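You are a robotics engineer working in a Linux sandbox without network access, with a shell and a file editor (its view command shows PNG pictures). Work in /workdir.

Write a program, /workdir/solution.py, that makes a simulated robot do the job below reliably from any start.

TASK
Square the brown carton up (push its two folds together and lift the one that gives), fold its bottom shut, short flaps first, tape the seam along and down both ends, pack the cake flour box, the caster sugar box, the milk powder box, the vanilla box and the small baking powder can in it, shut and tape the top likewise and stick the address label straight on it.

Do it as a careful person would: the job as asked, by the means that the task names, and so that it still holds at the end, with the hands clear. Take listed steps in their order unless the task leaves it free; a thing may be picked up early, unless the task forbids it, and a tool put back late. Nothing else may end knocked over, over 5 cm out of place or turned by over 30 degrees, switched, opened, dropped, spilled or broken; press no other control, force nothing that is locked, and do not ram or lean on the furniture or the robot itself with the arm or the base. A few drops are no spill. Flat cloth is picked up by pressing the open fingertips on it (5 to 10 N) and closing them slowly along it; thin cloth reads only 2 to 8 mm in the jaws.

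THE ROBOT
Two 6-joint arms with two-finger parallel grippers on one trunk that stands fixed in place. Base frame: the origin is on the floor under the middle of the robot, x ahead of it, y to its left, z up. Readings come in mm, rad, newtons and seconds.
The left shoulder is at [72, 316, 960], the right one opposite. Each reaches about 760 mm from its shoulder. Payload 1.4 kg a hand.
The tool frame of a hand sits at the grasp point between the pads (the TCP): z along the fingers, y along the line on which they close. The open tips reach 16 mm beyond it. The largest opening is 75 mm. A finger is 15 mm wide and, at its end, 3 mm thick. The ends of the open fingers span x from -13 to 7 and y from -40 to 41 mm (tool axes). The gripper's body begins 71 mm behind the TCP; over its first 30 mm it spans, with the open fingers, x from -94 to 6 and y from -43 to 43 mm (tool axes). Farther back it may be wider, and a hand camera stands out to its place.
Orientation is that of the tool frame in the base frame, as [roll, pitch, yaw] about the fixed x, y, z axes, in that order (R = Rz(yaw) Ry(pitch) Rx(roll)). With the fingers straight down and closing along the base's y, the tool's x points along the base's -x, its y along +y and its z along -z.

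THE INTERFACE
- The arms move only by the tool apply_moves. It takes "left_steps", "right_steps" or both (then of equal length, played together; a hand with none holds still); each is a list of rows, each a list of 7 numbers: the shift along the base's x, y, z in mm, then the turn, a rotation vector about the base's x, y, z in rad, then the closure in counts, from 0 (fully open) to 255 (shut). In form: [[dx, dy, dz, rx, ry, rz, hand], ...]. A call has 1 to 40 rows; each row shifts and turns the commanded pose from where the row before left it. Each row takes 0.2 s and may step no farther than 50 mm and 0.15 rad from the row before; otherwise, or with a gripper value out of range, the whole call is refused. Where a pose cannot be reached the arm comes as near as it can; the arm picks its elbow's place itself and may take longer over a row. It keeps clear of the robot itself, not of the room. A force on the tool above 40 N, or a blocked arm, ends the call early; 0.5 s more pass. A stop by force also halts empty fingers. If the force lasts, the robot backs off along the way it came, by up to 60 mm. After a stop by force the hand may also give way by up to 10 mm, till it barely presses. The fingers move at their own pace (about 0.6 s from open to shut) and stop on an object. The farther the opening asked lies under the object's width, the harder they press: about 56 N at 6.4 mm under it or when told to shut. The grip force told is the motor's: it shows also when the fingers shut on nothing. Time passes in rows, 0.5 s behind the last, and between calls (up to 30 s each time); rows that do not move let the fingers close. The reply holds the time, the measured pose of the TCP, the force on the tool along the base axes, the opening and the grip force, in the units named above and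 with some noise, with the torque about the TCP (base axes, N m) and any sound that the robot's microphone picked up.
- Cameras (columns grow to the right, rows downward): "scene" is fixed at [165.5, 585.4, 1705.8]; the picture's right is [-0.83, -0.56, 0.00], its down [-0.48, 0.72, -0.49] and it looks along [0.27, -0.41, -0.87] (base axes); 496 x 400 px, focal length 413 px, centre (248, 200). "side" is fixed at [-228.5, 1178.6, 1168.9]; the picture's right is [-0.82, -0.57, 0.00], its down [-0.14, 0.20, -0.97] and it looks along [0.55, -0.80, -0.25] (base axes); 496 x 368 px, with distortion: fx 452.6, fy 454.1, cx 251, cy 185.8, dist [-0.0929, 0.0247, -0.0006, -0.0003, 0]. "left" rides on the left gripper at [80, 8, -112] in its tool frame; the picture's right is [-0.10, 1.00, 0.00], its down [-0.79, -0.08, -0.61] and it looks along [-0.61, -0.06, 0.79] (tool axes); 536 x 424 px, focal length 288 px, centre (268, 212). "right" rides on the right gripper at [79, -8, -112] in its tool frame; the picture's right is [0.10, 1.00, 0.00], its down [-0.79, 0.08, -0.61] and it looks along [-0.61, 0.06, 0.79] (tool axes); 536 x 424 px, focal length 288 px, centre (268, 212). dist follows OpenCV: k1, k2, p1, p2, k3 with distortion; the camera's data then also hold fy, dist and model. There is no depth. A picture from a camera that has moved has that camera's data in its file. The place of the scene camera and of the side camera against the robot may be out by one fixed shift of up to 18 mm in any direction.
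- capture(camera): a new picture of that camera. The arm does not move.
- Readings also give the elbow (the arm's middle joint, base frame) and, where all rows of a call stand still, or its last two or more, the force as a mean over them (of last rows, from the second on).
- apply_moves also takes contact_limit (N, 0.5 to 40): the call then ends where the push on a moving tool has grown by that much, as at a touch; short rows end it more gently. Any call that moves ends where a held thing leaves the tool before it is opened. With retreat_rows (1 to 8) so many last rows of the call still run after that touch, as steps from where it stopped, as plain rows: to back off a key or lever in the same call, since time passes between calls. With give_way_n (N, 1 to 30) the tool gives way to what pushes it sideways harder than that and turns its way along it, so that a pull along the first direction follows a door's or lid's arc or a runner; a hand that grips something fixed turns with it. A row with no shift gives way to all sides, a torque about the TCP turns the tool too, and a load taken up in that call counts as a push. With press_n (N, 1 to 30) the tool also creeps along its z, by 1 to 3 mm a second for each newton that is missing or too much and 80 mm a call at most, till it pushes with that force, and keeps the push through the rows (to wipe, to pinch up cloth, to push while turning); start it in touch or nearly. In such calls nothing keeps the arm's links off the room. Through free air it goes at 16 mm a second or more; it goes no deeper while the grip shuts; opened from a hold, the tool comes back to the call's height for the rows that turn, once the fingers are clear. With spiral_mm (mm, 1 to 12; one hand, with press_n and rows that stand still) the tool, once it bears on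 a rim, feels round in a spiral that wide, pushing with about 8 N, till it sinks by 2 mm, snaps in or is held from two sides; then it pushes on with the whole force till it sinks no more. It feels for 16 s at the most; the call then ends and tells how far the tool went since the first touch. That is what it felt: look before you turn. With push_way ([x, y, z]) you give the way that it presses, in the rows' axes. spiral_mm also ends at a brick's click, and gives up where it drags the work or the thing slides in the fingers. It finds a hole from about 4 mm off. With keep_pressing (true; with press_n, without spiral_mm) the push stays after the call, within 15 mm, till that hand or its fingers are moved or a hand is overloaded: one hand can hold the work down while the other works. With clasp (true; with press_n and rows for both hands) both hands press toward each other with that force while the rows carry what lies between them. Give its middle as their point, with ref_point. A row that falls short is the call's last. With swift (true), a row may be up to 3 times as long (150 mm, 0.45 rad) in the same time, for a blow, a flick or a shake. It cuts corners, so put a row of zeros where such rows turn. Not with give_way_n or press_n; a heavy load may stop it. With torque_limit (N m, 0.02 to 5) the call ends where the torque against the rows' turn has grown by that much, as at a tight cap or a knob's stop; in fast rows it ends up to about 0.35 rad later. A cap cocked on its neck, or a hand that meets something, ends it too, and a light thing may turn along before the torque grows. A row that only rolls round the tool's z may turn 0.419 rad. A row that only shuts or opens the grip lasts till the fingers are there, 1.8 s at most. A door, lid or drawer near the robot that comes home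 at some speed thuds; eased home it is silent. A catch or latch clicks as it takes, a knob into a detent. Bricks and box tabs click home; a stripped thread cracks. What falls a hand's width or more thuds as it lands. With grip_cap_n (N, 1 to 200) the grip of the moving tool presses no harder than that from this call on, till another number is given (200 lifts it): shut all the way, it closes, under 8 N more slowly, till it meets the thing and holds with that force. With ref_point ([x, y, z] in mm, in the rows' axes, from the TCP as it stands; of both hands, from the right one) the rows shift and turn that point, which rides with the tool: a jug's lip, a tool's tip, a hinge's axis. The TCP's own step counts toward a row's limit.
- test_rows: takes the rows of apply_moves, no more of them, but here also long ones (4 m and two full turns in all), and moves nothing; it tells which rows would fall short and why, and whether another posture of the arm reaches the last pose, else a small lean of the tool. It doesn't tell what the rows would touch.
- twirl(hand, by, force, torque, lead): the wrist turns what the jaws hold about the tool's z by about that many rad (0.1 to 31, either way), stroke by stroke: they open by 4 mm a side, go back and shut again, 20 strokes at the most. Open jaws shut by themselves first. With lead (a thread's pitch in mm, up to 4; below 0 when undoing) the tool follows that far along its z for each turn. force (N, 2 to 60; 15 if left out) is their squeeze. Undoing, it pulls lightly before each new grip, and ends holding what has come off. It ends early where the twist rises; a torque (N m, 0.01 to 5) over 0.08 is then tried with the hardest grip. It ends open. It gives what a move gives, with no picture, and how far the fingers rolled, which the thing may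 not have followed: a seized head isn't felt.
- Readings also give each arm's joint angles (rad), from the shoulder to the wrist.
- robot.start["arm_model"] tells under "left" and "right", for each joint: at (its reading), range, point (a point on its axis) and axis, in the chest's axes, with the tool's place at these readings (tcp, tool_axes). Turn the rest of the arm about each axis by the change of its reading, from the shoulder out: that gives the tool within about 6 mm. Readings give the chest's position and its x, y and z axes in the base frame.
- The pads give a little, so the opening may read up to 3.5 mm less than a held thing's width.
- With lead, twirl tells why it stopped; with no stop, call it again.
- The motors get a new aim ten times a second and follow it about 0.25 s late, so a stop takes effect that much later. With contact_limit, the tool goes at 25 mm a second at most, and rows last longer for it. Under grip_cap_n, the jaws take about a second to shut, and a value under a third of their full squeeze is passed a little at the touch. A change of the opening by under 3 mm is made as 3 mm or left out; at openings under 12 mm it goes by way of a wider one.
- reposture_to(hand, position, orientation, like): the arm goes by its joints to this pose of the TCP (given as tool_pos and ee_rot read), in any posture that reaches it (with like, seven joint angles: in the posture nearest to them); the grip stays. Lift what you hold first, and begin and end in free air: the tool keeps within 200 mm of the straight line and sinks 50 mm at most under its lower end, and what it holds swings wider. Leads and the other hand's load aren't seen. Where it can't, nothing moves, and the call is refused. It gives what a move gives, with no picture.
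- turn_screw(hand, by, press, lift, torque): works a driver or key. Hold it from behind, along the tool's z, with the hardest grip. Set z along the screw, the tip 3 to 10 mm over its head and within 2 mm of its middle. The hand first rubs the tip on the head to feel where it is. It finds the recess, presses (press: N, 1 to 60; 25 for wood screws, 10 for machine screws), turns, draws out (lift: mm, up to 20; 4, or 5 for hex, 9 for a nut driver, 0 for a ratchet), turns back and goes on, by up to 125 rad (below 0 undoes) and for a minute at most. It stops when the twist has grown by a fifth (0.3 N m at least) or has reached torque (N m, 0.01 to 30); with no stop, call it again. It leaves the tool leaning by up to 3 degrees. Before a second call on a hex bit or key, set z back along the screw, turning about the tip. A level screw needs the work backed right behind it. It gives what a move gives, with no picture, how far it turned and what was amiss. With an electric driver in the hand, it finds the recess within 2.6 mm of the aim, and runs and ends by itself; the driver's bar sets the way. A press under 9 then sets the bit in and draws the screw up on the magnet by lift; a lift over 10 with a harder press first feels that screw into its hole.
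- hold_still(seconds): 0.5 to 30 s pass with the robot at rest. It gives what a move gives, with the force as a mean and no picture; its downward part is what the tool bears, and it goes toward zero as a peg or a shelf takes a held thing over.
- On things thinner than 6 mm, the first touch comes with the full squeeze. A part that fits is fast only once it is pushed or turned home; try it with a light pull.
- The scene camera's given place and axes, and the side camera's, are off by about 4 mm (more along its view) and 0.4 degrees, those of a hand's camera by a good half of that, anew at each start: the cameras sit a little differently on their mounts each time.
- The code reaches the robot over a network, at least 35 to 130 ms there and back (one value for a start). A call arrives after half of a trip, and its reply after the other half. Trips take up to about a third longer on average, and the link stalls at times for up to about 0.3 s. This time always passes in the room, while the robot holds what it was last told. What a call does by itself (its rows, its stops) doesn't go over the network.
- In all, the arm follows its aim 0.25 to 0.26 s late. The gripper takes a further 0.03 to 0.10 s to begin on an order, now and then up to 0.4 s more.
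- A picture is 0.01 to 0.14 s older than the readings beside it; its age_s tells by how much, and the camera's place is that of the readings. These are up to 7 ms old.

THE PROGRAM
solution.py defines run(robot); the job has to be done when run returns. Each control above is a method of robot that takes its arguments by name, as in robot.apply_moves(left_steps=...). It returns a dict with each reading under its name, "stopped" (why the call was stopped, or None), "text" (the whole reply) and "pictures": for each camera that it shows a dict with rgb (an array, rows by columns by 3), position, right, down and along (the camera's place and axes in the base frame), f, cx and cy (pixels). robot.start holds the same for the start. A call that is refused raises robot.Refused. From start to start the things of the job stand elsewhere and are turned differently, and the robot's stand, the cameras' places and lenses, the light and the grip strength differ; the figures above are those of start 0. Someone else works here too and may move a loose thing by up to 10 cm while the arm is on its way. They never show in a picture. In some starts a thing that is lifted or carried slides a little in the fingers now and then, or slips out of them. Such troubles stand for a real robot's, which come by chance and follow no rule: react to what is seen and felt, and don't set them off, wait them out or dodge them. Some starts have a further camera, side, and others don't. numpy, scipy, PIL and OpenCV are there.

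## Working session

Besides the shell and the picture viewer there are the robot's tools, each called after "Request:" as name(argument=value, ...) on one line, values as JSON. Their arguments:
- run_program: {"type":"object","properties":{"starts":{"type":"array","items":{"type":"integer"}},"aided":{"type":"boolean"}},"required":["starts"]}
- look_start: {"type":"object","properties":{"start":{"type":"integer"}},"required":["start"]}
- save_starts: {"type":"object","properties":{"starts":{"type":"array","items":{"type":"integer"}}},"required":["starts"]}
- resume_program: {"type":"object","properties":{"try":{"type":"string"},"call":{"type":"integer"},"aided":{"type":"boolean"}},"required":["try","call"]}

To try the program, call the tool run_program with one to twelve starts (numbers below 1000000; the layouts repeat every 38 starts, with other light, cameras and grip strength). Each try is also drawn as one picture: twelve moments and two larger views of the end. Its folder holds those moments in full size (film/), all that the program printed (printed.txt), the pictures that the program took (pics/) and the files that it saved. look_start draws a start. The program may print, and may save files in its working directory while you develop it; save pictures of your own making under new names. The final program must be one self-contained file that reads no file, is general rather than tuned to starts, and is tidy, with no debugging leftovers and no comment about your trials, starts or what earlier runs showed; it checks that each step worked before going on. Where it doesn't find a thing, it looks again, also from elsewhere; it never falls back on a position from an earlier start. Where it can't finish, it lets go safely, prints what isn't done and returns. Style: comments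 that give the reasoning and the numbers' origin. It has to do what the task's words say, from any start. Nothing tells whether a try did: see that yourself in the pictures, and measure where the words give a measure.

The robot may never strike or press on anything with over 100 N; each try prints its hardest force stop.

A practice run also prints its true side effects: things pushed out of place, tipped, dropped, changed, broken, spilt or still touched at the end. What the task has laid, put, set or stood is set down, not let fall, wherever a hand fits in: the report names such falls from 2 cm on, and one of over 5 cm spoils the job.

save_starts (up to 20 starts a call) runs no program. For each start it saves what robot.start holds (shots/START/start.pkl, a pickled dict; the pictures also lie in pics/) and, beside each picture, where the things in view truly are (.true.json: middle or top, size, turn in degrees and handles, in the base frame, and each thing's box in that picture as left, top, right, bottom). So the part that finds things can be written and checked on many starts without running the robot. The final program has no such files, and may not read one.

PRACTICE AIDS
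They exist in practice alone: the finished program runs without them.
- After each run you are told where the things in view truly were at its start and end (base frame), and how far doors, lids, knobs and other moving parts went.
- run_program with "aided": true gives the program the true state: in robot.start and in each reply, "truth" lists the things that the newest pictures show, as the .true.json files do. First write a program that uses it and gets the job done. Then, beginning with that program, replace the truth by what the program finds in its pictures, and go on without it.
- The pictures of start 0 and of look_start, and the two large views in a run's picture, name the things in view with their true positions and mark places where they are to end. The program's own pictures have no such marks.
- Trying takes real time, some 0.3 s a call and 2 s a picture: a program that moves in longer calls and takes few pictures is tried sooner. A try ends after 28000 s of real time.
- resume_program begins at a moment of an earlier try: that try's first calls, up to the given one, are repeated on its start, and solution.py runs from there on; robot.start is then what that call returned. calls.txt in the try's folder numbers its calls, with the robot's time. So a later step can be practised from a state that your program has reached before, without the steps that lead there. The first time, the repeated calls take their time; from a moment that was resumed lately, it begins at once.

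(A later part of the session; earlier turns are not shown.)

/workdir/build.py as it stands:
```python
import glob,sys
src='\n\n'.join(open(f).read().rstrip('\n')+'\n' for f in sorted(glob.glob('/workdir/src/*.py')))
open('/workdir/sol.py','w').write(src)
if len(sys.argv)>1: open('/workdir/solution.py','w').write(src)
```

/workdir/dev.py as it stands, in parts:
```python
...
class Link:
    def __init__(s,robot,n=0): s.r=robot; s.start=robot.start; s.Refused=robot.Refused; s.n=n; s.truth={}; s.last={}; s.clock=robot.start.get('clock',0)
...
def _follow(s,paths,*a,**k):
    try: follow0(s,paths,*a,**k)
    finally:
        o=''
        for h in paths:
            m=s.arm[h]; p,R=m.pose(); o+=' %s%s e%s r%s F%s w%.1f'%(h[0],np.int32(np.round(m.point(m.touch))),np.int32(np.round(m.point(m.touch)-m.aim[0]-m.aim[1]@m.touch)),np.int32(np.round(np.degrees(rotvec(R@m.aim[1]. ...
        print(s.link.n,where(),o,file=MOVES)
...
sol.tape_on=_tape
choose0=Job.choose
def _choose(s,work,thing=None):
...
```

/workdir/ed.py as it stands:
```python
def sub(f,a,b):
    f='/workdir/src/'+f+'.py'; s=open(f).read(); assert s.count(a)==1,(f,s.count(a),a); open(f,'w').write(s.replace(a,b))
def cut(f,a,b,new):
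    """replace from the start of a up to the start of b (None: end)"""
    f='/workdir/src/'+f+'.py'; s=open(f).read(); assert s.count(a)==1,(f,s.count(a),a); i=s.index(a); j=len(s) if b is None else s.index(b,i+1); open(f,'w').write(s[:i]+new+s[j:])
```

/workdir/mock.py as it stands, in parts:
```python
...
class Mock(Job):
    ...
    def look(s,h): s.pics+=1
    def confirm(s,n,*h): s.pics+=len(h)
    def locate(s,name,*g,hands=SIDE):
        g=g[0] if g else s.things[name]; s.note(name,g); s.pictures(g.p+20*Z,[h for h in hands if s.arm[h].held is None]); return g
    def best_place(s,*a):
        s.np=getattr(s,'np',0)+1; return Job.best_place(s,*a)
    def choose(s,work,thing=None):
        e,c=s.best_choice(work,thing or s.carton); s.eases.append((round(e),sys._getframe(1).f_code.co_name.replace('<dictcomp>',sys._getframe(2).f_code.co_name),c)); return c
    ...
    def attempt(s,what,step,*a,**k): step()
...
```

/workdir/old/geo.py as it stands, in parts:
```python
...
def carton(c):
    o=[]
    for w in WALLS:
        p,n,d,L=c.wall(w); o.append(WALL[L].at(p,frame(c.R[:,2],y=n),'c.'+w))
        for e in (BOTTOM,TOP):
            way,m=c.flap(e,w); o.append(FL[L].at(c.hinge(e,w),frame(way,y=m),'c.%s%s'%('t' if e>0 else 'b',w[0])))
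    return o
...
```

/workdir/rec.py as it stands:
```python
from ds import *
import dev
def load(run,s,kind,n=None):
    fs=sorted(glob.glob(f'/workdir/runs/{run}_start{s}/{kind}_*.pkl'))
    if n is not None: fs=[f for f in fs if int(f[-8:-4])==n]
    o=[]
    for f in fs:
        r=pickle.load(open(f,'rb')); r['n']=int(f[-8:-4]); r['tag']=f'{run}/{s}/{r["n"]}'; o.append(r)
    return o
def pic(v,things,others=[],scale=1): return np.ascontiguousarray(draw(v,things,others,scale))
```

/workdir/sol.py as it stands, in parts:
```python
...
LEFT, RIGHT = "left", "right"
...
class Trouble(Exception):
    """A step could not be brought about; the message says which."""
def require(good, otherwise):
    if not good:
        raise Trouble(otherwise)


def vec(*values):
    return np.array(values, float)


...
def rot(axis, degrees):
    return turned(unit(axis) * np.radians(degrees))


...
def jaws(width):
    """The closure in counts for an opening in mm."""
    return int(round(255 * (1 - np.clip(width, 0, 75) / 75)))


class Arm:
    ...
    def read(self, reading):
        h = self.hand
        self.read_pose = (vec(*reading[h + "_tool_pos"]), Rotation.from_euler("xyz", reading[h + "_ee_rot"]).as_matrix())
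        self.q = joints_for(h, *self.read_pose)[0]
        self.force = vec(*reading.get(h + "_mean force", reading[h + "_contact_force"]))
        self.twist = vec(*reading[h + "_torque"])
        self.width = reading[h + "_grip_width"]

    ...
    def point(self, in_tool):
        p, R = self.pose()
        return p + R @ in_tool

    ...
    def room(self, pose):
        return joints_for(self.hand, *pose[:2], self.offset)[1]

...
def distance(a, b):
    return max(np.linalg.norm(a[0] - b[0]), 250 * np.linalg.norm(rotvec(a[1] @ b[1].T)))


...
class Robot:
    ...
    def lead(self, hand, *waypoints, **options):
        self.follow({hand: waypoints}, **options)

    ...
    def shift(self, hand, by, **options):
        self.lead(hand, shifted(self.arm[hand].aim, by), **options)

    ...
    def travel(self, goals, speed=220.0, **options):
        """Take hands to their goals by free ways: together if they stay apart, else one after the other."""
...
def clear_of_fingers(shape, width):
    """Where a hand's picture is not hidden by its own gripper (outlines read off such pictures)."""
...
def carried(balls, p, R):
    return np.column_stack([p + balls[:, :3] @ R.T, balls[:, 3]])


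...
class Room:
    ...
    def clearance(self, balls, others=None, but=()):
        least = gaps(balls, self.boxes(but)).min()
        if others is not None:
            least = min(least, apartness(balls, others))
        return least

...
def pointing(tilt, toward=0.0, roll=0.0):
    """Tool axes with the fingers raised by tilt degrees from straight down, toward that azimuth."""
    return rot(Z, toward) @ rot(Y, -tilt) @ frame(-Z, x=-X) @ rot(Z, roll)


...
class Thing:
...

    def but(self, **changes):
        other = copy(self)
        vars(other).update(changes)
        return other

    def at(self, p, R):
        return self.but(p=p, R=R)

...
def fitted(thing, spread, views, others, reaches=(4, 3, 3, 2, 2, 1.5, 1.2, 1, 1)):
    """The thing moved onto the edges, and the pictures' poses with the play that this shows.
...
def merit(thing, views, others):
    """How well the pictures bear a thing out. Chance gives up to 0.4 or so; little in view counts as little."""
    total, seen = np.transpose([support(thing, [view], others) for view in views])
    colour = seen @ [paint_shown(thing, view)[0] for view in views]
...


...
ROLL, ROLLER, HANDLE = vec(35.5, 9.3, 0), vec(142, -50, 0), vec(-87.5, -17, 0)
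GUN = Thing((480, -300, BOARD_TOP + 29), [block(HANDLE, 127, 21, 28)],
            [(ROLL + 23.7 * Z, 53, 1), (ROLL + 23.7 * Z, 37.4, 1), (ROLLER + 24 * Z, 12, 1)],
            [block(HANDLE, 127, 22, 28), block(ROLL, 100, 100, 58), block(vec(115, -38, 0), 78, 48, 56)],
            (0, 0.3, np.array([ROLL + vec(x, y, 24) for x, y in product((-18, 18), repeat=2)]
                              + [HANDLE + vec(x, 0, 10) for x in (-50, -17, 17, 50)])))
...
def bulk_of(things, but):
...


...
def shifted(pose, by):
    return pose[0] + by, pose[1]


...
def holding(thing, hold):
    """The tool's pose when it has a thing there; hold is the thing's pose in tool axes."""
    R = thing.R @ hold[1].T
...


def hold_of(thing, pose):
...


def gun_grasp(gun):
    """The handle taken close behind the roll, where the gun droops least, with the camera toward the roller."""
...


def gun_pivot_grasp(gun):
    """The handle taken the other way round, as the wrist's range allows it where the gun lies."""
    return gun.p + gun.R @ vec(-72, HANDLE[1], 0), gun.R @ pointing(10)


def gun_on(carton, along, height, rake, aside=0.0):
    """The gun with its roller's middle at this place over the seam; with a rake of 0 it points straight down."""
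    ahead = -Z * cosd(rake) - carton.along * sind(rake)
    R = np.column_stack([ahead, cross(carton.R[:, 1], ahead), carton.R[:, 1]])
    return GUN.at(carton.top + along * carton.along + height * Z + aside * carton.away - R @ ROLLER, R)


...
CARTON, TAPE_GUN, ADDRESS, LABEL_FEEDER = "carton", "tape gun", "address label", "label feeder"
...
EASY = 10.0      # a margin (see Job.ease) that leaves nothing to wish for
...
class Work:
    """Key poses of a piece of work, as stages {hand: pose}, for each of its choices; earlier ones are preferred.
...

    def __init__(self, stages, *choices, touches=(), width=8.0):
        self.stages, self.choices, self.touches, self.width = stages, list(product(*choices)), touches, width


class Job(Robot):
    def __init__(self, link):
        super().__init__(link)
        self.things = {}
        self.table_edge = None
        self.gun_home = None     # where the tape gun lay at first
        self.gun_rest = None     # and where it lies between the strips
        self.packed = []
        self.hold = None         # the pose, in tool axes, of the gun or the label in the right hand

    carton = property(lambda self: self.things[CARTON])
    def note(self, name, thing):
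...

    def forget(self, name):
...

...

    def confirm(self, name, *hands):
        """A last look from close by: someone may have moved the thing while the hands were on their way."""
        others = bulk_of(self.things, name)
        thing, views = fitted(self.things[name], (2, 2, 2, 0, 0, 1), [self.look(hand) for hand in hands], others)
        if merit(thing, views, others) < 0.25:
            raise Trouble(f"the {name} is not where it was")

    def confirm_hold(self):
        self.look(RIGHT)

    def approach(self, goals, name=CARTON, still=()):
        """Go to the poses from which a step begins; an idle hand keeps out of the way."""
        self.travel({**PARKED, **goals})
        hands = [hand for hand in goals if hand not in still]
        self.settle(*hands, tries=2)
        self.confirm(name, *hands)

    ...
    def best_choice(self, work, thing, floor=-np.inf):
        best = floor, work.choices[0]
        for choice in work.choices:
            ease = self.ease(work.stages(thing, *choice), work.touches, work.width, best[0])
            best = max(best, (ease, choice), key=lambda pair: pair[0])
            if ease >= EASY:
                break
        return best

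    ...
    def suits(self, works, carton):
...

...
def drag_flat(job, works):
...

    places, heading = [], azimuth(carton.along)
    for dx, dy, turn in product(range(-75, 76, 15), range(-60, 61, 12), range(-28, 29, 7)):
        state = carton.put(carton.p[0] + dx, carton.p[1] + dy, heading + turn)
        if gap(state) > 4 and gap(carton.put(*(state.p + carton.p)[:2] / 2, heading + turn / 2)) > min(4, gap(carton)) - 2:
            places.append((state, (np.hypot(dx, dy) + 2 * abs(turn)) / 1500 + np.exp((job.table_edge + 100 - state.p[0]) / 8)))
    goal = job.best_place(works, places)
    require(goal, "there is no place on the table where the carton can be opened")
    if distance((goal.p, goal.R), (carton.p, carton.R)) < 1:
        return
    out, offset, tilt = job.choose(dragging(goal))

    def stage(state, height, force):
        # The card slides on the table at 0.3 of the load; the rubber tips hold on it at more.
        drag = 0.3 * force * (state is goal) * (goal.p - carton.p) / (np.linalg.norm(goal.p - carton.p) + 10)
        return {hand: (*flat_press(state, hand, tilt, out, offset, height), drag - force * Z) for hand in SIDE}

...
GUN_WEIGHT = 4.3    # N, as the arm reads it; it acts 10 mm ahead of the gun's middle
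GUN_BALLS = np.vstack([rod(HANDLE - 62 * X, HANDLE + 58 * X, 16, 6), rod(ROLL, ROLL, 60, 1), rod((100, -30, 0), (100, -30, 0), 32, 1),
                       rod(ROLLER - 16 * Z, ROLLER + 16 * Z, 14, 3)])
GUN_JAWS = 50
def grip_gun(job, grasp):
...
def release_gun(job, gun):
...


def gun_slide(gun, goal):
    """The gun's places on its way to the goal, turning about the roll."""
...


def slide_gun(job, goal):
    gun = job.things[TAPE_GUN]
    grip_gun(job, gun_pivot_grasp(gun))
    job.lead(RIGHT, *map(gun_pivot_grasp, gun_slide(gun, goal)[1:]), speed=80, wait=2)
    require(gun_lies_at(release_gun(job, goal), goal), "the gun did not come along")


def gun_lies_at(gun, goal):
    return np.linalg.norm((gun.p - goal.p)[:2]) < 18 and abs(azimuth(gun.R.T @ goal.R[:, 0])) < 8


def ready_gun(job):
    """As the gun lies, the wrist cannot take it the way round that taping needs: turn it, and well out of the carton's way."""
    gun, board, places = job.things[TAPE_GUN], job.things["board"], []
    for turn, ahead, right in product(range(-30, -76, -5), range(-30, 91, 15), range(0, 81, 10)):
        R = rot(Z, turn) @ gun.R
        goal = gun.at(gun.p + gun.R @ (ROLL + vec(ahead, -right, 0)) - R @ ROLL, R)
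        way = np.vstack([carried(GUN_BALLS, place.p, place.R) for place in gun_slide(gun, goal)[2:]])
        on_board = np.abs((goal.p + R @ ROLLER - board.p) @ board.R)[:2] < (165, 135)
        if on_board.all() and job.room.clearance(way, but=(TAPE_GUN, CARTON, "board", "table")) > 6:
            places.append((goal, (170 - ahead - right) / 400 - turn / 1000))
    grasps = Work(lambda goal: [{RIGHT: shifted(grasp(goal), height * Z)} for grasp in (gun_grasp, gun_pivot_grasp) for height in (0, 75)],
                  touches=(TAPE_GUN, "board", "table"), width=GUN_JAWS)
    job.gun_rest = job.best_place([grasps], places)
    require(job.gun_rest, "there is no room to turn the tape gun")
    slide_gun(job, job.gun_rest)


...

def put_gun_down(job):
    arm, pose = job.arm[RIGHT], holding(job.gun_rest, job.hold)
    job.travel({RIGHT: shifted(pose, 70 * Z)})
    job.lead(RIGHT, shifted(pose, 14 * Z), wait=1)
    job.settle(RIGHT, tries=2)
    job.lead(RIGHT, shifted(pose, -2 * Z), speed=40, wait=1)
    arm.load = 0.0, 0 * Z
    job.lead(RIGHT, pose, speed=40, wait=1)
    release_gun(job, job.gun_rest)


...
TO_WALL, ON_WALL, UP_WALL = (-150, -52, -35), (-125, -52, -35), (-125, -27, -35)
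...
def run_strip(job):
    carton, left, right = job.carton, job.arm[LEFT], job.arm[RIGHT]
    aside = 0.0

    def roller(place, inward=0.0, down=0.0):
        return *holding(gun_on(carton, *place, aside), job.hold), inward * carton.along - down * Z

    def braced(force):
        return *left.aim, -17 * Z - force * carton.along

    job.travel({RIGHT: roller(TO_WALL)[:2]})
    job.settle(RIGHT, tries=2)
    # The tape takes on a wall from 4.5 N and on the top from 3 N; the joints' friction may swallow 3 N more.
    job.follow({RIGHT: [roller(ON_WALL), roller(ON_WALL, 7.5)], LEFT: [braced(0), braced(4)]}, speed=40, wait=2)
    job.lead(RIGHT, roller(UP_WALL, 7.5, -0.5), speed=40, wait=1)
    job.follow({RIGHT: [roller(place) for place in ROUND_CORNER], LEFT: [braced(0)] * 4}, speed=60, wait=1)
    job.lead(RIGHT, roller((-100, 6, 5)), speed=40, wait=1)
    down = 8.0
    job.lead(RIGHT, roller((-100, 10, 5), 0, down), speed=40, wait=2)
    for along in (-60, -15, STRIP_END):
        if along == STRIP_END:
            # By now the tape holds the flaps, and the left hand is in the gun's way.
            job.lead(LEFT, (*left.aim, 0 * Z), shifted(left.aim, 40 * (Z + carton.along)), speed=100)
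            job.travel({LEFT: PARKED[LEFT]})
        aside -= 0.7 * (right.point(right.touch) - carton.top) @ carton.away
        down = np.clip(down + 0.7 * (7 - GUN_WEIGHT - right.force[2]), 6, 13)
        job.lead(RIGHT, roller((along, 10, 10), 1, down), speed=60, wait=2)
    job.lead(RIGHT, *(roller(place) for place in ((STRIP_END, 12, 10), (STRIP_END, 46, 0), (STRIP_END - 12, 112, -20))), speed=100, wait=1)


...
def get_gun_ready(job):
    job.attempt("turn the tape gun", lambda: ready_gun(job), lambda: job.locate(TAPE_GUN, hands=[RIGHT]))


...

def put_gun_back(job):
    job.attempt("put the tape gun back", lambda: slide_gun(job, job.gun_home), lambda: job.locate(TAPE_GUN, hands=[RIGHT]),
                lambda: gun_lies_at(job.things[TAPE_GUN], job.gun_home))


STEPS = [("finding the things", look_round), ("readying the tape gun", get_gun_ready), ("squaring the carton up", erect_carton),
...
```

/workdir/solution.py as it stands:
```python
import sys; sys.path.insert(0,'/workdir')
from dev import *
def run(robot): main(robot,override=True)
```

View /workdir/v/a.png

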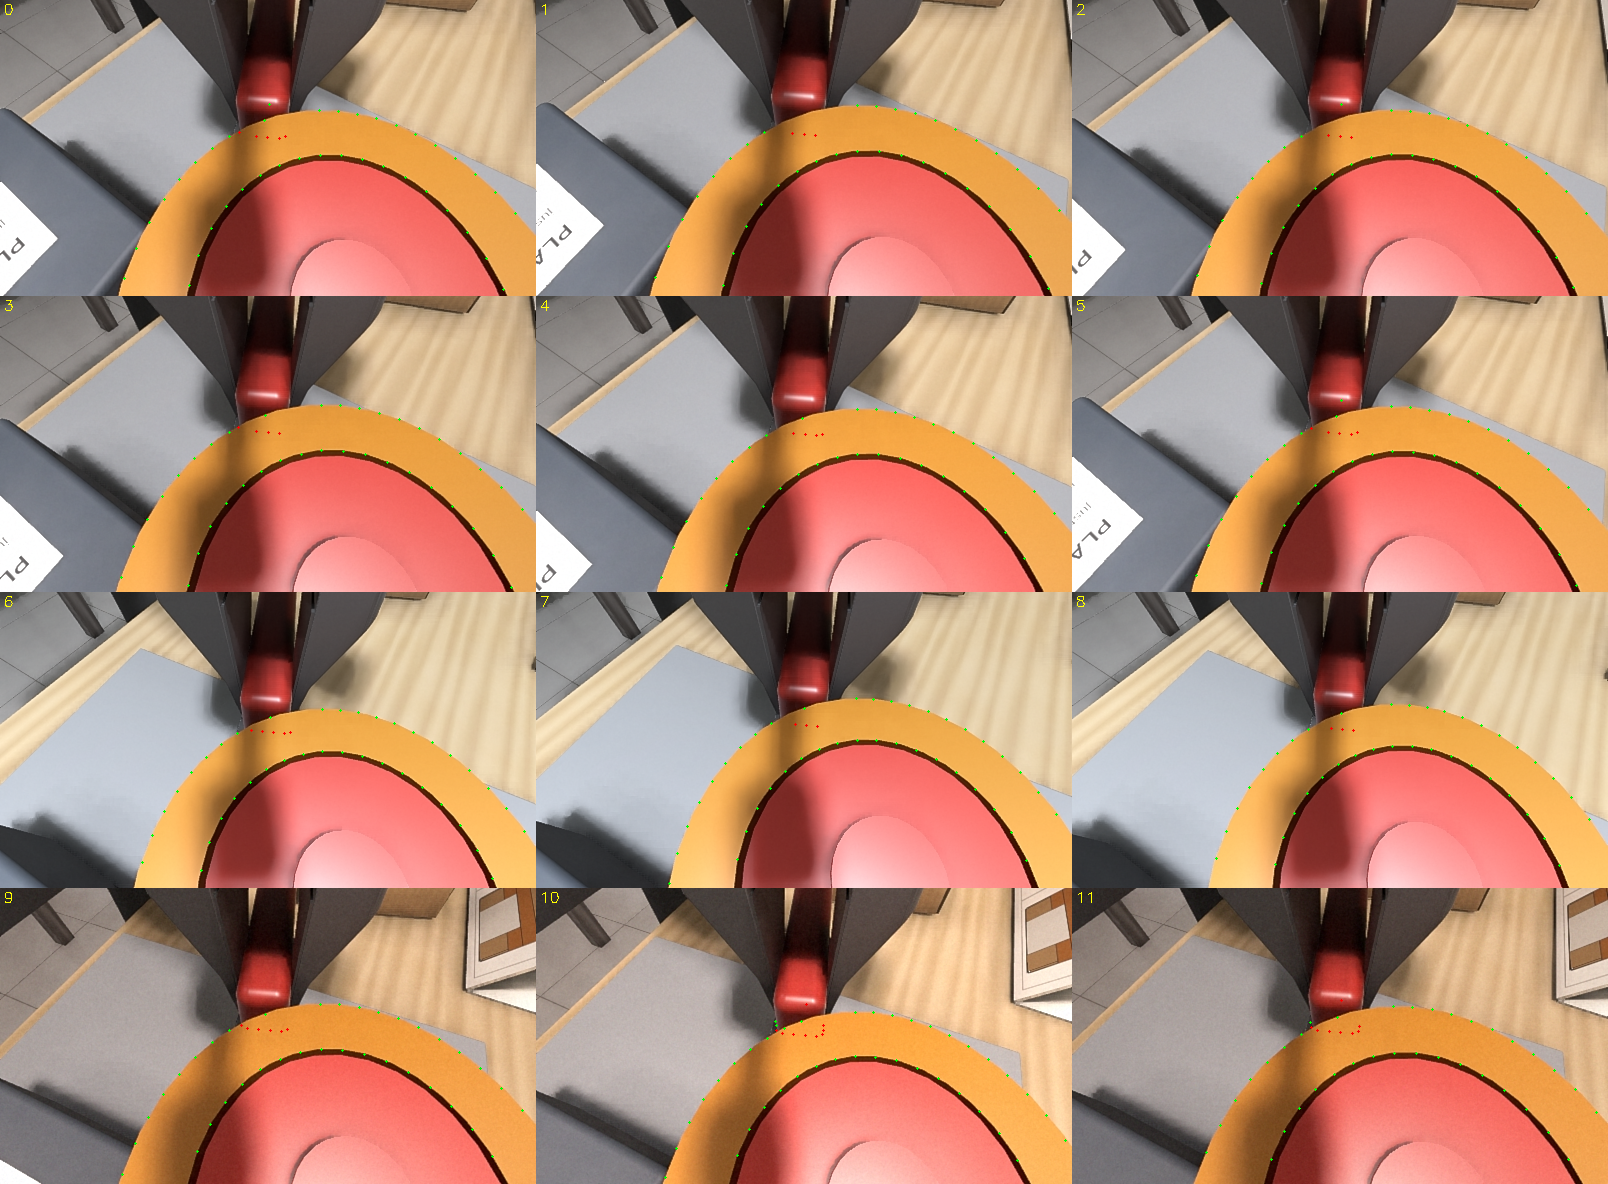

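```bash
cd /workdir && export OPENBLAS_NUM_THREADS=1 && cat > /tmp/a.py <<'E'
from ed import *
cut('g_job','    def confirm(self, name, *hands):','    def approach(','''    def confirm(self, name, *hands):
        """A last look from close by: someone may have moved the thing while the hands were on their way.

        Such a look shows little, so it is not repeated if one from afar has since found the thing at the same place.
        """
        thing, others, doubted = self.things[name], bulk_of(self.things, name), self.doubted
        self.doubted = None
        if doubted is None or distance(doubted.pose, thing.pose) > 12:
            if merit(*fitted(thing, (2, 2, 2, 0, 0, 1), [self.look(hand) for hand in hands], others), others) < 0.33:
                self.doubted = thing
                raise Trouble(f"the {name} is not where it was")

''')
sub('g_job','''        self.packed = []
''','''        self.packed = []
        self.doubted = None      # the thing that the last close look did not bear out
''')
sub('g_job','''    def __init__(self, stages, *choices, touches=(), width=8.0):
        self.stages, self.choices, self.touches, self.width = stages, list(product(*choices)), touches, width
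''','''    def __init__(self, stages, *choices, touches=(), width=8.0, enough=EASY):
        self.stages, self.choices = stages, list(product(*choices))
        self.touches, self.width, self.enough = touches, width, enough
''')
sub('g_job','if ease >= EASY:','if ease >= work.enough:')
sub('c_sight','''    def but(self, **changes):''','''    pose = property(lambda self: (self.p, self.R))

    def but(self, **changes):''')
sub('k_move','distance((goal.p, goal.R), (carton.p, carton.R))','distance(goal.pose, carton.pose)')
sub('h_erect','distance((goal.p, goal.R), (carton.p, carton.R))','distance(goal.pose, carton.pose)')
cut('f_poses','def gun_pivot_grasp','def gun_on','''def gun_pivot_grasp(gun, tilt=10, cant=0):
    """The handle taken the other way round, as the wrist's range allows it where the gun lies."""
    return gun.p + gun.R @ vec(-72, HANDLE[1], 0), gun.R @ rot(X, cant) @ pointing(tilt)


''')
cut('j_tape','def slide_gun','def gun_lies_at','''def gun_work(grasps, *choices, enough=EASY):
    """The hand at, and over, each of the poses that grasps(gun, *choice) gives."""
    return Work(lambda *choice: [{RIGHT: shifted(grasp, height * Z)} for grasp in grasps(*choice) for height in (0, 72)],
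                *choices, touches=(TAPE_GUN, "board", "table"), width=GUN_JAWS, enough=enough)


TAKING_GUN = gun_work(lambda gun: [gun_grasp(gun)])


def slide_gun(job, goal):
    """A slanted hand tips the gun a little, so it is slanted only if it cannot reach it otherwise."""
    gun = job.things[TAPE_GUN]
    slant = job.choose(gun_work(lambda start, slant: [gun_pivot_grasp(place, *slant) for place in (start, goal)],
                                ((10, 0), (25, 0), (10, 12), (25, 12), (25, 22), (10, -12)), enough=0), gun)
    grip_gun(job, gun_pivot_grasp(gun, *slant))
    job.lead(RIGHT, *(gun_pivot_grasp(place, *slant) for place in gun_slide(gun, goal)[1:]), speed=80, wait=2)
    require(gun_lies_at(release_gun(job, goal), goal), "the gun did not come along")


''')
cut('j_tape','def ready_gun','def put_gun_down','''def gun_resting_place(job):
    """As the gun lies, the wrist cannot take it the way round that taping needs: turn it, and well out of the carton's way."""
    gun, board, places = job.gun_home, job.things["board"], []
    for turn, ahead, right in product(range(-30, -76, -5), range(-30, 91, 15), range(0, 81, 10)):
        R = rot(Z, turn) @ gun.R
        goal = gun.at(gun.p + gun.R @ (ROLL + vec(ahead, -right, 0)) - R @ ROLL, R)
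        way = np.vstack([carried(GUN_BALLS, *place.pose) for place in gun_slide(gun, goal)[2:]])
        on_board = np.abs((goal.p + R @ ROLLER - board.p) @ board.R)[:2] < (165, 135)
        if on_board.all() and job.room.clearance(way, but=(TAPE_GUN, CARTON, "board", "table")) > 6:
            places.append((goal, (170 - ahead - right) / 400 - turn / 1000))
    place = job.best_place([TAKING_GUN, gun_work(lambda goal: [gun_pivot_grasp(goal)])], places)
    require(place, "there is no room to turn the tape gun")
    return place


def have_gun(job, hold):
    arm, job.hold = job.arm[RIGHT], hold
    arm.load, arm.touch, arm.held = (GUN_WEIGHT, hold[0] + hold[1] @ (10 * X)), hold[0] + hold[1] @ ROLLER, carried(GUN_BALLS, *hold)


def measure_hold(job):
    """The gun may slide or droop between the jaws. The hand's camera sees its roll, free of any error of the arm."""
    arm, (p, R) = job.arm[RIGHT], job.hold
    arm.held = None
    if not 18 < arm.width < 25:
        arm.load = 0.0, 0 * Z
        job.note(TAPE_GUN, job.gun_rest.at(vec(*arm.point(p)[:2], job.gun_rest.p[2]), job.gun_rest.R))
        raise Trouble("the gun slipped out of the fingers")
    view, pose = job.look(RIGHT), arm.pose()
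    view.doubt = np.diag(np.repeat([0.3, 0.001], 3) ** 2)
    for slips in ([(0, 0)], product((0, 7, 14, -7), (0, 5, 10, 15, -5))):
        guesses = [GUN.at(pose[0] + pose[1] @ (rot(Y, -droop) @ p + slide * X), pose[1] @ rot(Y, -droop) @ R) for slide, droop in slips]
        fits = [fitted(guess, (4, 4, 4, 3, 3, 3), [view], [], (8, 6, 4, 3, 3, 2, 2, 1.5, 1.2, 1)) for guess in guesses]
        gun, views = max(fits, key=lambda fit: merit(*fit, []))
        if merit(gun, views, []) > 0.3:
            return have_gun(job, hold_of(gun, pose))
    have_gun(job, job.hold)


def take_gun(job):
    if not job.suits([TAKING_GUN], job.locate(TAPE_GUN, hands=[RIGHT])):
        slide_gun(job, job.gun_rest)
    gun = job.things[TAPE_GUN]
    grip_gun(job, gun_grasp(gun))
    have_gun(job, hold_of(job.forget(TAPE_GUN), gun_grasp(gun)))
    job.shift(RIGHT, 70 * Z, speed=60, wait=2)
    measure_hold(job)


''')
sub('j_tape','''    arm, pose = job.arm[RIGHT], holding(job.gun_rest, job.hold)
    job.travel({RIGHT: shifted(pose, 70 * Z)})
''','''    job.travel({RIGHT: shifted(holding(job.gun_rest, job.hold), 70 * Z)}, wait=1)
    measure_hold(job)
    arm, pose = job.arm[RIGHT], holding(job.gun_rest, job.hold)
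''')
sub('j_tape','''    job.travel({RIGHT: roller(TO_WALL)[:2]})
    job.settle''','''    job.travel({RIGHT: roller(TO_WALL)[:2]}, wait=1)
    measure_hold(job)
    job.lead(RIGHT, roller(TO_WALL))
    job.settle''')
sub('j_tape','''    finally:
        put_gun_down(job)
''','''    finally:
        if job.arm[RIGHT].held is not None:
            put_gun_down(job)
''')
sub('z_run','''    job.attempt("turn the tape gun", lambda: ready_gun(job), lambda: job.locate(TAPE_GUN, hands=[RIGHT]))
''','''    job.gun_rest = gun_resting_place(job)
    move_gun(job, "turn the tape gun", job.gun_rest)
''')
cut('z_run','def put_gun_back','STEPS =','''def put_gun_back(job):
    move_gun(job, "put the tape gun back", job.gun_home)


''')
sub('j_tape','def gun_resting_place','''def move_gun(job, why, goal):
    job.attempt(why, lambda: slide_gun(job, goal), lambda: job.locate(TAPE_GUN, hands=[RIGHT]), lambda: gun_lies_at(job.things[TAPE_GUN], goal))


def gun_resting_place''')
E
python3 - < /tmp/a.py && python3 build.py && python3 lint.py | head; cat mock.py mall.sh; grep -n "confirm_hold" dev.py src/*.py
```

```text
unused []
unused members {'twist'}
unused in refined {'views', 'others'}
2662 lines; over 130: 48
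# dry run on a layout: the arms go exactly where they are aimed and things are where they are expected
import sys,time,traceback,pickle
from lay import *
import sol
class Link:
    def __init__(s,n): s.start=pickle.load(open(f'/workdir/shots/{n}/start.pkl','rb')); s.t=0; s.n=0
    def hold_still(s,seconds): s.t+=seconds
VERB=len(sys.argv)>2 and sys.argv[2]=='v'
class Mock(Job):
    def send(s,rows,**k):
        for h in rows:
            a=s.arm[h]; a.grip=rows[h][-1][2]; a.command=rows[h][-1][:2]; a.q=a.reading_for(a.aim); a.read_pose=pose_at(h,a.q); a.width=75*(1-a.grip/255)
            if a.held is not None and h==LEFT: a.width=s.w
        s.link.t+=.2*len(rows[h])+.6; s.link.n+=1
    def settle(s,*a,**k): pass
    def look(s,h): s.pics+=1
    def confirm(s,n,*h): s.pics+=len(h)
    def locate(s,name,*g,hands=SIDE):
        g=g[0] if g else s.things[name]; s.note(name,g); s.pictures(g.p+20*Z,[h for h in hands if s.arm[h].held is None]); return g
    def best_place(s,*a):
        s.np=getattr(s,'np',0)+1; return Job.best_place(s,*a)
    def choose(s,work,thing=None):
        e,c=s.best_choice(work,thing or s.carton); s.eases.append((round(e),sys._getframe(1).f_code.co_name.replace('<dictcomp>',sys._getframe(2).f_code.co_name),c)); return c
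    def follow(s,paths,*a,**k):
        for i in range(len(next(iter(paths.values())))):
            B={h:(arm.balls(joints_for(h,*paths[h][i][:2])[0]) if h in paths else arm.balls()) for h,arm in s.arm.items()}
            f=sys._getframe(1)
            while f.f_code.co_name in('lead','lead_both','shift','travel','approach','pictures','locate'): f=f.f_back
            w={'l|r':apartness(B[LEFT],B[RIGHT])-20}
            for h in paths:
                for n,b in s.room.things.items():
                    if n not in(CARTON,'table') and n not in GOODS and not(n in(TAPE_GUN,'board') and 'gun' in f.f_code.co_name) and not(n in(ADDRESS,LABEL_FEEDER) and 'label' in f.f_code.co_name) and not(n=='tray' and f.f_code.co_name=='pack'): w[h[0]+'|'+n]=gaps(B[h],b).min()
            for n,v in w.items():
                if v<2: key=f.f_code.co_name+':'+n; s.near[key]=min(s.near.get(key,9),round(v))
        return Job.follow(s,paths,*a,**k)
    def attempt(s,what,step,*a,**k): step()
sol.require=lambda g,t:None if g or not any(w in str(t) for w in('cannot get','no place','no room')) else (_ for _ in ()).throw(Trouble(t))
sol.tape_on=lambda v,p,*a:np.ones(len(p),bool)
def dry(n,upto=99):
    j=Mock(Link(n)); j.pics=0; j.w=40; j.eases=[]; j.near={}; th=layout(n); j.table_edge=th.pop('edge').p[0]; t0=time.time()
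    for k,t in th.items(): j.note({'gun':TAPE_GUN,'label':ADDRESS,'feeder':LABEL_FEEDER}.get(k,k),t)
    j.gun_home=j.things[TAPE_GUN]
    for h in SIDE: j.arm[h].aim=survey_pose(h,*SURVEY[-1])
    out=['from %.0f,%.0f,%.0f'%(*j.carton.p[:2],azimuth(j.carton.along))]
    for name,step in STEPS[1:upto]:
        t=time.time()
        try: step(j)
        except Trouble as e: out.append('FAIL %s: %s @%s'%(step.__name__,e,[f.name for f in traceback.extract_tb(sys.exc_info()[2]) if f.name not in('<lambda>','attempt','dry')][1:])); break
        c=j.carton; s='%.0f,%.0f,%.0f'%(*c.p[:2],azimuth(c.along))
        if VERB: print(step.__name__,s,'%.0fs'%(time.time()-t),j.link.n,j.link.t)
        if step.__name__ in('erect_carton','stand_carton','set_upright','shut_top','stick_label'): out.append(s)
    print(n,'e%.0f'%j.table_edge,*out,'| low',*['%s%s=%d'%(f,'' if not VERB else c,e) for e,f,c in j.eases if e<6 or VERB],'| near',*['%s=%d'%k for k in j.near.items()],'| %.0fs'%(time.time()-t0),*([j.link.n,j.link.t,j.pics] if VERB else []),flush=True)
    return j
if __name__=='__main__':
    for n in eval(sys.argv[1]): dry(n,int(os.environ.get('UPTO',99)))
cd /workdir; export OPENBLAS_NUM_THREADS=1; python3 build.py; rm -f v/m0.txt v/m1.txt
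python3 mock.py "list(${1:-range(38)})[::2]" > v/m0.txt 2>&1 &
python3 mock.py "list(${1:-range(38)})[1::2]" > v/m1.txt 2>&1; wait; cat v/m0.txt v/m1.txt | sort -n
dev.py:81:    if sys._getframe(1).f_code.co_name in('confirm_hold','pack','lay_label'): pickle.dump(dict(views=[bare(v)],things=dict(s.things),frame=list(FR),where=where(),packed=list(s.packed)),open('shot_%04d.pkl'%s.link.n,'wb'))
```

```bash
cd /workdir && export OPENBLAS_NUM_THREADS=1 && cat > /tmp/a.py <<'E'
import re
s=open('mock.py').read()
s=s.replace("sol.tape_on=","sol.measure_hold=lambda job:None\nsol.tape_on=")
open('mock.py','w').write(s)
s=open('dev.py').read()
s=s.replace("in('confirm_hold','pack','lay_label')","in('measure_hold','pack','lay_label')")
s=s.replace("choose0=Job.choose","""hold0=sol.measure_hold
def _hold(job):
    MER.clear(); hold0(job); p,R=job.hold; g=hold_of(GUN,gun_grasp(GUN)); d=p+R@ROLLER-g[0]-g[1]@ROLLER
    print('   hold',job.link.n,'m%.2f'%max(MER),d,file=MOVES if np.abs(d).max()<8 and max(MER)>.3 else sys.stdout)
sol.measure_hold=_hold
choose0=Job.choose""")
open('dev.py','w').write(s)
E
python3 - < /tmp/a.py; cat > /tmp/a.py <<'E'
from rec import *
import ck
for f in sorted(glob.glob('runs/072*/shot_*.pkl')):
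    r=pickle.load(open(f,'rb')); v=r['views'][0]
    v.free=clear_of_fingers(v.rgb.shape[:2],v.width)
    class A: width=22; pose=lambda s:v.tool
    class J: arm={RIGHT:A()}; look=lambda s,h:v
    o=[]
    for dx,dr in((0,0),(-12,0),(0,-12),(-8,-8)):
        j=J(); g=hold_of(GUN,gun_grasp(GUN)); j.hold=rot(Y,-dr+1e-9)@g[0]+dx*X,rot(Y,-dr+1e-9)@g[1]; t=time.time()
        dev.hold0(j); p,R=j.hold; o.append(p+R@ROLLER-g[0]-g[1]@ROLLER)
    print(f[5:17],*o,'%.1f'%(time.time()-t))
E
python3 - < /tmp/a.py; time bash mall.sh
```

```text
072_start36/ [-0.5  0.6  4.7] [-0.3  0.3  4.7] [-1.1  1.5  5.2] [-0.5  0.6  4.9] 0.3
072_start36/ [-0.3 -0.2  2.9] [-0.8  0.6  3. ] [-0.3 -0.2  2.7] [-0.4 -0.1  3.2] 0.3
072_start36/ [-1.2  0.3  6.6] [-1.5  0.8  6.9] [-1.2  0.4  6.3] [-1.2  0.6  6.1] 0.3
072_start36/ [ 0.2 -0.6  3.1] [ 0.3 -0.7  3.1] [ 0.2 -0.6  2.9] [ 0.2 -0.6  3.2] 0.3
072_start36/ [ 0.3 -0.2  6. ] [0.  0.2 6.6] [ 0.3 -0.1  5.6] [-0.2  0.6  6.9] 0.3
072_start36/ [-0.4 -0.1  5.2] [-0.9  0.6  5.9] [-1.1  0.9  5.7] [-0.5  0.   5.4] 0.3
072_start48/ [ 3.8 -7.3  5. ] [-0.  -0.3  5.3] [-0.  -0.4  5.7] [ 1.3 -2.5  5.2] 0.3
072_start48/ [-1.7 -3.1  2.8] [-1.5 -3.3  2.7] [-1.6 -3.1  2.5] [-1.7 -2.9  2.5] 0.3
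072_start48/ [-1.1 -3.5  5. ] [-2.6 -1.1  5.8] [-2.7 -0.8  5.1] [-1.2 -3.4  5.3] 0.3
072_start60/ [-0.4 -0.5  3.1] [-0.5 -0.4  3.1] [-0.4 -0.5  2.8] [-0.4 -0.5  3.4] 0.3
072_start60/ [ 0.2 -0.9  7. ] [-1.   0.9  8. ] [ 0.2 -0.9  7.5] [ 0.2 -0.9  7.3] 0.3
072_start60/ [ 1.6 -3.1  2. ] [-0.1 -0.2  2.5] [ 1.5 -2.8  1.7] [ 1.6 -2.8  1.5] 0.3
072_start60/ [-0.3 -1.8  3.4] [-1.8  0.5  4.2] [-1.7  0.4  4. ] [-1.9  0.1  5.6] 0.3
                                                                          ~~~~~~~~^^^^^^
                                                                          ~~~~~~~~^^^^^^
                                     ~~~~^^
                                     ~~~~^^
                                   ^^^^^
                                   ^^^^^
                                ~~~^^^^^^^^^^^^^^^^^^^^^^^^^^^^^^^^^^
                                ~~~^^^^^^^^^^^^^^^^^^^^^^^^^^^^^^^^^^
                             ~~~~~~~~~^^^^^^^^^^^
                             ~~~~~~~~~^^^^^^^^^^^
                  ~~~~~~~~~~~~~~~^^^^^^^^^^^^^
                  ~~~~~~~~~~~~~~~^^^^^^^^^^^^^
         ~~~~^^^
         ~~~~^^^
    def attempt(s,what,step,*a,**k): step()
    def attempt(s,what,step,*a,**k): step()
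    for n in eval(sys.argv[1]): dry(n,int(os.environ.get('UPTO',99)))
    for n in eval(sys.argv[1]): dry(n,int(os.environ.get('UPTO',99)))
    grip_gun(job, gun_pivot_grasp(gun, *slant))
    grip_gun(job, gun_pivot_grasp(gun, *slant))
    job.attempt(why, lambda: slide_gun(job, goal), lambda: job.locate(TAPE_GUN, hands=[RIGHT]), lambda: gun_lies_at(job.things[TAPE_GUN], goal))
    job.attempt(why, lambda: slide_gun(job, goal), lambda: job.locate(TAPE_GUN, hands=[RIGHT]), lambda: gun_lies_at(job.things[TAPE_GUN], goal))
    job.attempt(why, lambda: slide_gun(job, goal), lambda: job.locate(TAPE_GUN, hands=[RIGHT]), lambda: gun_lies_at(job.things[TAPE_GUN], goal))
    job.attempt(why, lambda: slide_gun(job, goal), lambda: job.locate(TAPE_GUN, hands=[RIGHT]), lambda: gun_lies_at(job.things[TAPE_GUN], goal))
    move_gun(job, "turn the tape gun", job.gun_rest)
    move_gun(job, "turn the tape gun", job.gun_rest)
    return gun.p + gun.R @ vec(-72, HANDLE[1], 0), gun.R @ rot(X, cant) @ pointing(tilt)
    return gun.p + gun.R @ vec(-72, HANDLE[1], 0), gun.R @ rot(X, cant) @ pointing(tilt)
    return rot(Z, toward) @ rot(Y, -tilt) @ frame(-Z, x=-X) @ rot(Z, roll)
    return rot(Z, toward) @ rot(Y, -tilt) @ frame(-Z, x=-X) @ rot(Z, roll)
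    try: step(j)
    try: step(j)
    ~~~~~~~~^^^^^^^^^^^^^^^^^^^^^^^^^^^^^^^^^^^^^^^^
    ~~~~~~~~^^^^^^^^^^^^^^^^^^^^^^^^^^^^^^^^^^^^^^^^
    ~~~~~~~~~~~^^^^^^^^^^^^^^^^^^^^^^^^^^^^^^^^^^^^^^^^^^^^^^^^^^^^^^^^^^^^^^^^^^^^^^^^^^^^^^^^^^^^^^^^^^^^^^^^^^^^^^^^^^^^^^^^^^^^^^^^^^^^^^^^^
    ~~~~~~~~~~~^^^^^^^^^^^^^^^^^^^^^^^^^^^^^^^^^^^^^^^^^^^^^^^^^^^^^^^^^^^^^^^^^^^^^^^^^^^^^^^^^^^^^^^^^^^^^^^^^^^^^^^^^^^^^^^^^^^^^^^^^^^^^^^^^
  File "/workdir/mock.py", line 36, in attempt
  File "/workdir/mock.py", line 36, in attempt
  File "/workdir/mock.py", line 48, in dry
  File "/workdir/mock.py", line 48, in dry
  File "/workdir/mock.py", line 56, in <module>
  File "/workdir/mock.py", line 56, in <module>
  File "/workdir/sol.py", line 1300, in gun_pivot_grasp
  File "/workdir/sol.py", line 1300, in gun_pivot_grasp
  File "/workdir/sol.py", line 1989, in slide_gun
  File "/workdir/sol.py", line 1989, in slide_gun
  File "/workdir/sol.py", line 1999, in <lambda>
  File "/workdir/sol.py", line 1999, in <lambda>
  File "/workdir/sol.py", line 1999, in move_gun
  File "/workdir/sol.py", line 1999, in move_gun
  File "/workdir/sol.py", line 2609, in get_gun_ready
  File "/workdir/sol.py", line 2609, in get_gun_ready
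  File "/workdir/sol.py", line 790, in pointing
  File "/workdir/sol.py", line 790, in pointing
Traceback (most recent call last):
Traceback (most recent call last):
TypeError: bad operand type for unary -: 'tuple'
TypeError: bad operand type for unary -: 'tuple'
real	0m0.590s
user	0m1.053s
sys	0m0.068s
```

```bash
cd /workdir && export OPENBLAS_NUM_THREADS=1 && cat > /tmp/a.py <<'E'
from ed import *
sub('j_tape','''    slant = job.choose(gun_work(lambda start, slant: [gun_pivot_grasp(place, *slant) for place in (start, goal)],
                                ((10, 0), (25, 0), (10, 12), (25, 12), (25, 22), (10, -12)), enough=0), gun)''','''    slant = job.choose(gun_work(lambda start, *slant: [gun_pivot_grasp(place, *slant) for place in (start, goal)],
                                (0, 12, -12, 22), (10, 25), enough=0), gun)''')
sub('f_poses','gun_pivot_grasp(gun, tilt=10, cant=0)','gun_pivot_grasp(gun, cant=0, tilt=10)')
cut('j_tape','    view, pose = job.look(RIGHT), arm.pose()','def take_gun','''    view = job.look(RIGHT)
    (view.p, view.R), view.doubt = hold_of(view, arm.pose()), np.diag(np.repeat([0.3, 0.001], 3) ** 2)
    for slips in ([(0, 0)], product((0, 10, 20, -10), (0, 10, 20, -10))):
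        guesses = [GUN.at(rot(Y, -droop) @ p + slide * X, rot(Y, -droop) @ R) for slide, droop in slips]
        fits = [fitted(guess, (4, 1.5, 4, 1, 3, 0.3), [view], [], (8, 6, 4, 3, 3, 2, 2, 1.5, 1.2, 1)) for guess in guesses]
        gun, views = max(fits, key=lambda fit: merit(*fit, []))
        if merit(gun, views, []) > 0.3:
            return have_gun(job, gun.pose)
    have_gun(job, job.hold)


''')
E
python3 - < /tmp/a.py; python3 build.py; cat > /tmp/a.py <<'E'
from rec import *
for f in sorted(glob.glob('runs/072*/shot_*.pkl')):
    r=pickle.load(open(f,'rb')); v=r['views'][0]
    v.free=clear_of_fingers(v.rgb.shape[:2],v.width)
    class A: width=22; pose=lambda s:v.tool
    class J: arm={RIGHT:A()}; look=lambda s,h:copy(v)
    o=[]
    for dx,dr in((0,0),(-12,0),(0,-12),(-8,-8)):
        j=J(); g=hold_of(GUN,gun_grasp(GUN)); j.hold=rot(Y,-dr+1e-9)@g[0]+dx*X,rot(Y,-dr+1e-9)@g[1]; t=time.time(); dev.MER.clear()
        dev.hold0(j); p,R=j.hold; o.append(p+R@ROLLER-g[0]-g[1]@ROLLER)
    print(f[5:17],*o,'%.2f'%max(dev.MER))
E
python3 - < /tmp/a.py; (bash mall.sh > v/mall.txt 2>&1 &) ; sleep 100; cat v/m0.txt v/m1.txt
```

```text
072_start36/ [-0.5  0.5  5.1] [-0.5  0.5  5.1] [-0.5  0.5  4.9] [-1.2  0.5  7.7] 0.34
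072_start36/ [-0.6  0.2  3.4] [-0.6  0.2  3.4] [-0.5  0.2  3.2] [-0.7  0.2  3.6] 0.38
072_start36/ [-1.2  0.4  6.9] [-1.3  0.4  6.9] [-1.2  0.4  6.7] [-0.6  0.7 13.2] 0.30
072_start36/ [-0.  -0.1  3.2] [-0.  -0.1  3.2] [-0.  -0.2  3.1] [-0.1 -0.1  3.4] 0.38
072_start36/ [ 0.3 -0.1  6.2] [ 0.2 -0.1  6.3] [-0.1 -0.   7.7] [ 0.2 -0.1  6.4] 0.38
072_start36/ [-0.6  0.1  5.4] [-0.6  0.2  5.5] [-0.5  0.1  5.3] [ 0.1  0.5 11.9] 0.30
072_start48/ [ 0.9 -1.8  5.5] [ 0.8 -1.8  5.5] [ 0.9 -1.8  5.3] [ 0.9 -1.8  5.6] 0.39
072_start48/ [-2.4 -1.7  3.2] [-2.4 -1.8  3.2] [-2.3 -1.8  3. ] [-2.5 -1.7  3.6] 0.39
072_start48/ [-1.9 -2.1  5.7] [-2.  -2.   5.8] [-1.9 -2.1  5.5] [-2.1 -2.   6.1] 0.39
072_start60/ [-0.1 -1.   3.2] [-0.1 -1.   3.3] [-0.1 -1.   3. ] [-10.6   0.  -25.5] 0.29
072_start60/ [ 0.3 -1.2  7.4] [ 0.3 -1.2  7.5] [ 0.4 -1.2  6.8] [ 0.3 -1.2  7.6] 0.37
072_start60/ [ 1.1 -2.2  2.4] [ 1.1 -2.2  2.4] [ 1.2 -2.2  2.2] [ 0.2 -1.7 16.4] 0.31
072_start60/ [-0.4 -1.7  3.7] [-0.4 -1.7  3.7] [-0.4 -1.7  3.5] [-1.5 -1.2 17.3] 0.32
0 e352 from 491,21,80 506,108,80 466,20,110 442,100,105 442,100,105 490,60,50 | low | near | 46s
2 e179 from 413,-98,99 399,-11,99 406,-20,105 370,-20,110 430,-20,110 418,-20,75 | low | near | 49s
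1 e184 from 385,63,102 388,151,88 370,40,115 370,40,105 394,120,110 370,120,40 | low lay_label=-18 | near lay_label:r|robot=-8 | 55s
```

```bash
cd /workdir && sed -i 's/if merit(gun, views, \[\]) > 0.3:/if merit(gun, views, []) > 0.33:/' src/j_tape.py; sleep 570; cat v/m0.txt v/m1.txt | wc -l
```

```text
25
```

```bash
cd /workdir && while pgrep -f mock.py >/dev/null; do sleep 5; done; cut -c1-250 v/mall.txt
```

```text
0 e352 from 491,21,80 506,108,80 466,20,110 442,100,105 442,100,105 490,60,50 | low | near | 46s
1 e184 from 385,63,102 388,151,88 370,40,115 370,40,105 394,120,110 370,120,40 | low lay_label=-18 | near lay_label:r|robot=-8 | 55s
2 e179 from 413,-98,99 399,-11,99 406,-20,105 370,-20,110 430,-20,110 418,-20,75 | low | near | 49s
3 e286 from 451,-23,93 446,114,93 430,40,120 430,60,120 454,0,110 454,0,65 | low | near | 61s
4 e291 from 478,-29,60 522,48,60 418,40,115 430,40,125 454,0,110 454,0,65 | low | near | 91s
5 e288 from 450,55,83 461,142,83 418,80,120 430,80,115 430,80,115 442,60,50 | low | near | 47s
6 e240 from 401,-36,92 391,49,106 406,0,110 382,0,110 430,-20,110 430,-20,65 | low | near | 62s
7 e232 from 441,61,87 467,158,73 430,60,120 430,60,125 478,40,115 454,60,25 | low lay_label=-1 | near lay_label:r|robot=-1 | 60s
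8 e281 from 500,12,80 515,99,80 454,0,110 418,60,110 418,60,110 430,60,55 | low | near | 48s
9 e280 from 460,58,65 497,138,65 430,60,120 430,60,120 454,20,115 454,40,60 | low | near | 51s
10 e334 from 501,-73,90 522,25,76 466,0,115 442,40,125 478,0,115 490,0,55 | low | near | 60s
11 e232 from 435,64,107 429,145,114 406,40,115 406,40,110 406,40,110 394,40,50 | low | near | 53s
12 e240 from 455,-48,92 452,5,92 442,-20,110 382,0,110 430,-20,110 430,-20,70 | low | near | 61s
13 e287 from 502,18,95 494,107,95 454,0,110 430,80,115 430,80,115 442,60,50 | low open_folds=3 | near | 46s
14 e245 from 435,58,62 431,134,83 394,80,120 406,80,115 406,80,115 418,80,55 | low | near | 58s
15 e233 from 397,73,88 400,162,88 394,80,120 394,80,110 394,80,110 394,80,60 | low open_folds=5 | near | 47s
16 e230 from 414,38,77 434,124,77 394,80,120 394,80,110 394,80,110 394,80,60 | low | near | 47s
17 e281 from 501,49,89 539,159,75 430,40,115 430,80,115 430,80,115 418,60,70 | low | near | 49s
18 e176 from 330,-26,84 384,75,84 406,40,115 406,40,110 406,40,110 406,40,65 | low | near pack:l|robot=-17 | 60s
19 e290 from 438,3,79 455,90,79 430,40,120 430,60,120 454,20,115 454,20,60 | low | near | 48s
20 e176 from 402,99,80 417,162,80 418,60,120 406,60,115 FAIL shut_top: the left arm cannot reach [271. 147. 907.] @['fold_shut', 'crease', 'lead', 'follow', 'follow'] | low crease=5 | near | 33s
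21 e341 from 507,-16,90 507,73,90 466,20,110 442,100,105 442,100,105 490,60,50 | low | near | 54s
22 e220 from 375,-4,98 415,96,84 370,40,115 370,40,105 394,60,110 370,40,75 | low | near | 48s
23 e287 from 450,113,90 450,202,90 418,60,120 442,100,125 442,60,115 454,80,55 | low | near | 48s
24 e228 from 406,1,78 440,51,78 406,20,115 394,20,110 394,20,110 394,20,70 | low | near | 60s
25 e230 from 431,24,65 459,84,72 442,0,110 394,20,110 394,20,110 394,20,80 | low | near | 45s
26 e328 from 480,20,72 552,80,72 454,20,115 430,80,105 430,80,105 490,60,50 | low | near | 71s
27 e242 from 428,141,63 478,191,77 418,80,120 418,80,120 442,40,115 442,60,30 | low | near | 58s
28 e245 from 425,22,90 425,111,90 418,40,115 418,40,120 454,20,115 454,20,50 | low | near go:r|board=1 | 54s
29 e236 from 394,58,87 484,157,80 442,40,115 418,60,115 418,60,115 418,60,40 | low lay_label=-2 | near lay_label:r|robot=-2 | 55s
30 e280 from 443,-105,70 474,-22,70 454,-20,115 406,20,115 454,0,110 454,0,65 | low | near | 69s
31 e174 from 403,-55,109 407,58,88 394,20,110 382,20,105 418,-20,110 406,-20,80 | low | near | 57s
32 e278 from 494,5,104 548,91,104 454,0,110 406,40,110 406,40,110 430,40,55 | low | near | 55s
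33 e237 from 393,139,76 393,168,90 394,80,120 394,80,110 394,80,110 394,80,60 | low | near | 56s
34 e334 from 533,100,79 520,163,79 454,40,115 454,140,115 478,40,115 490,60,50 | low | near | 58s
35 e213 from 438,-63,91 437,26,91 406,20,115 394,20,110 394,20,110 394,20,80 | low | near go:r|board=1 | 46s
36 e293 from 426,20,92 423,109,92 430,60,120 418,80,105 418,80,105 430,20,60 | low | near | 46s
37 e339 from 534,61,93 483,154,114 466,20,110 454,120,115 478,40,115 490,40,50 | low | near | 58s
```

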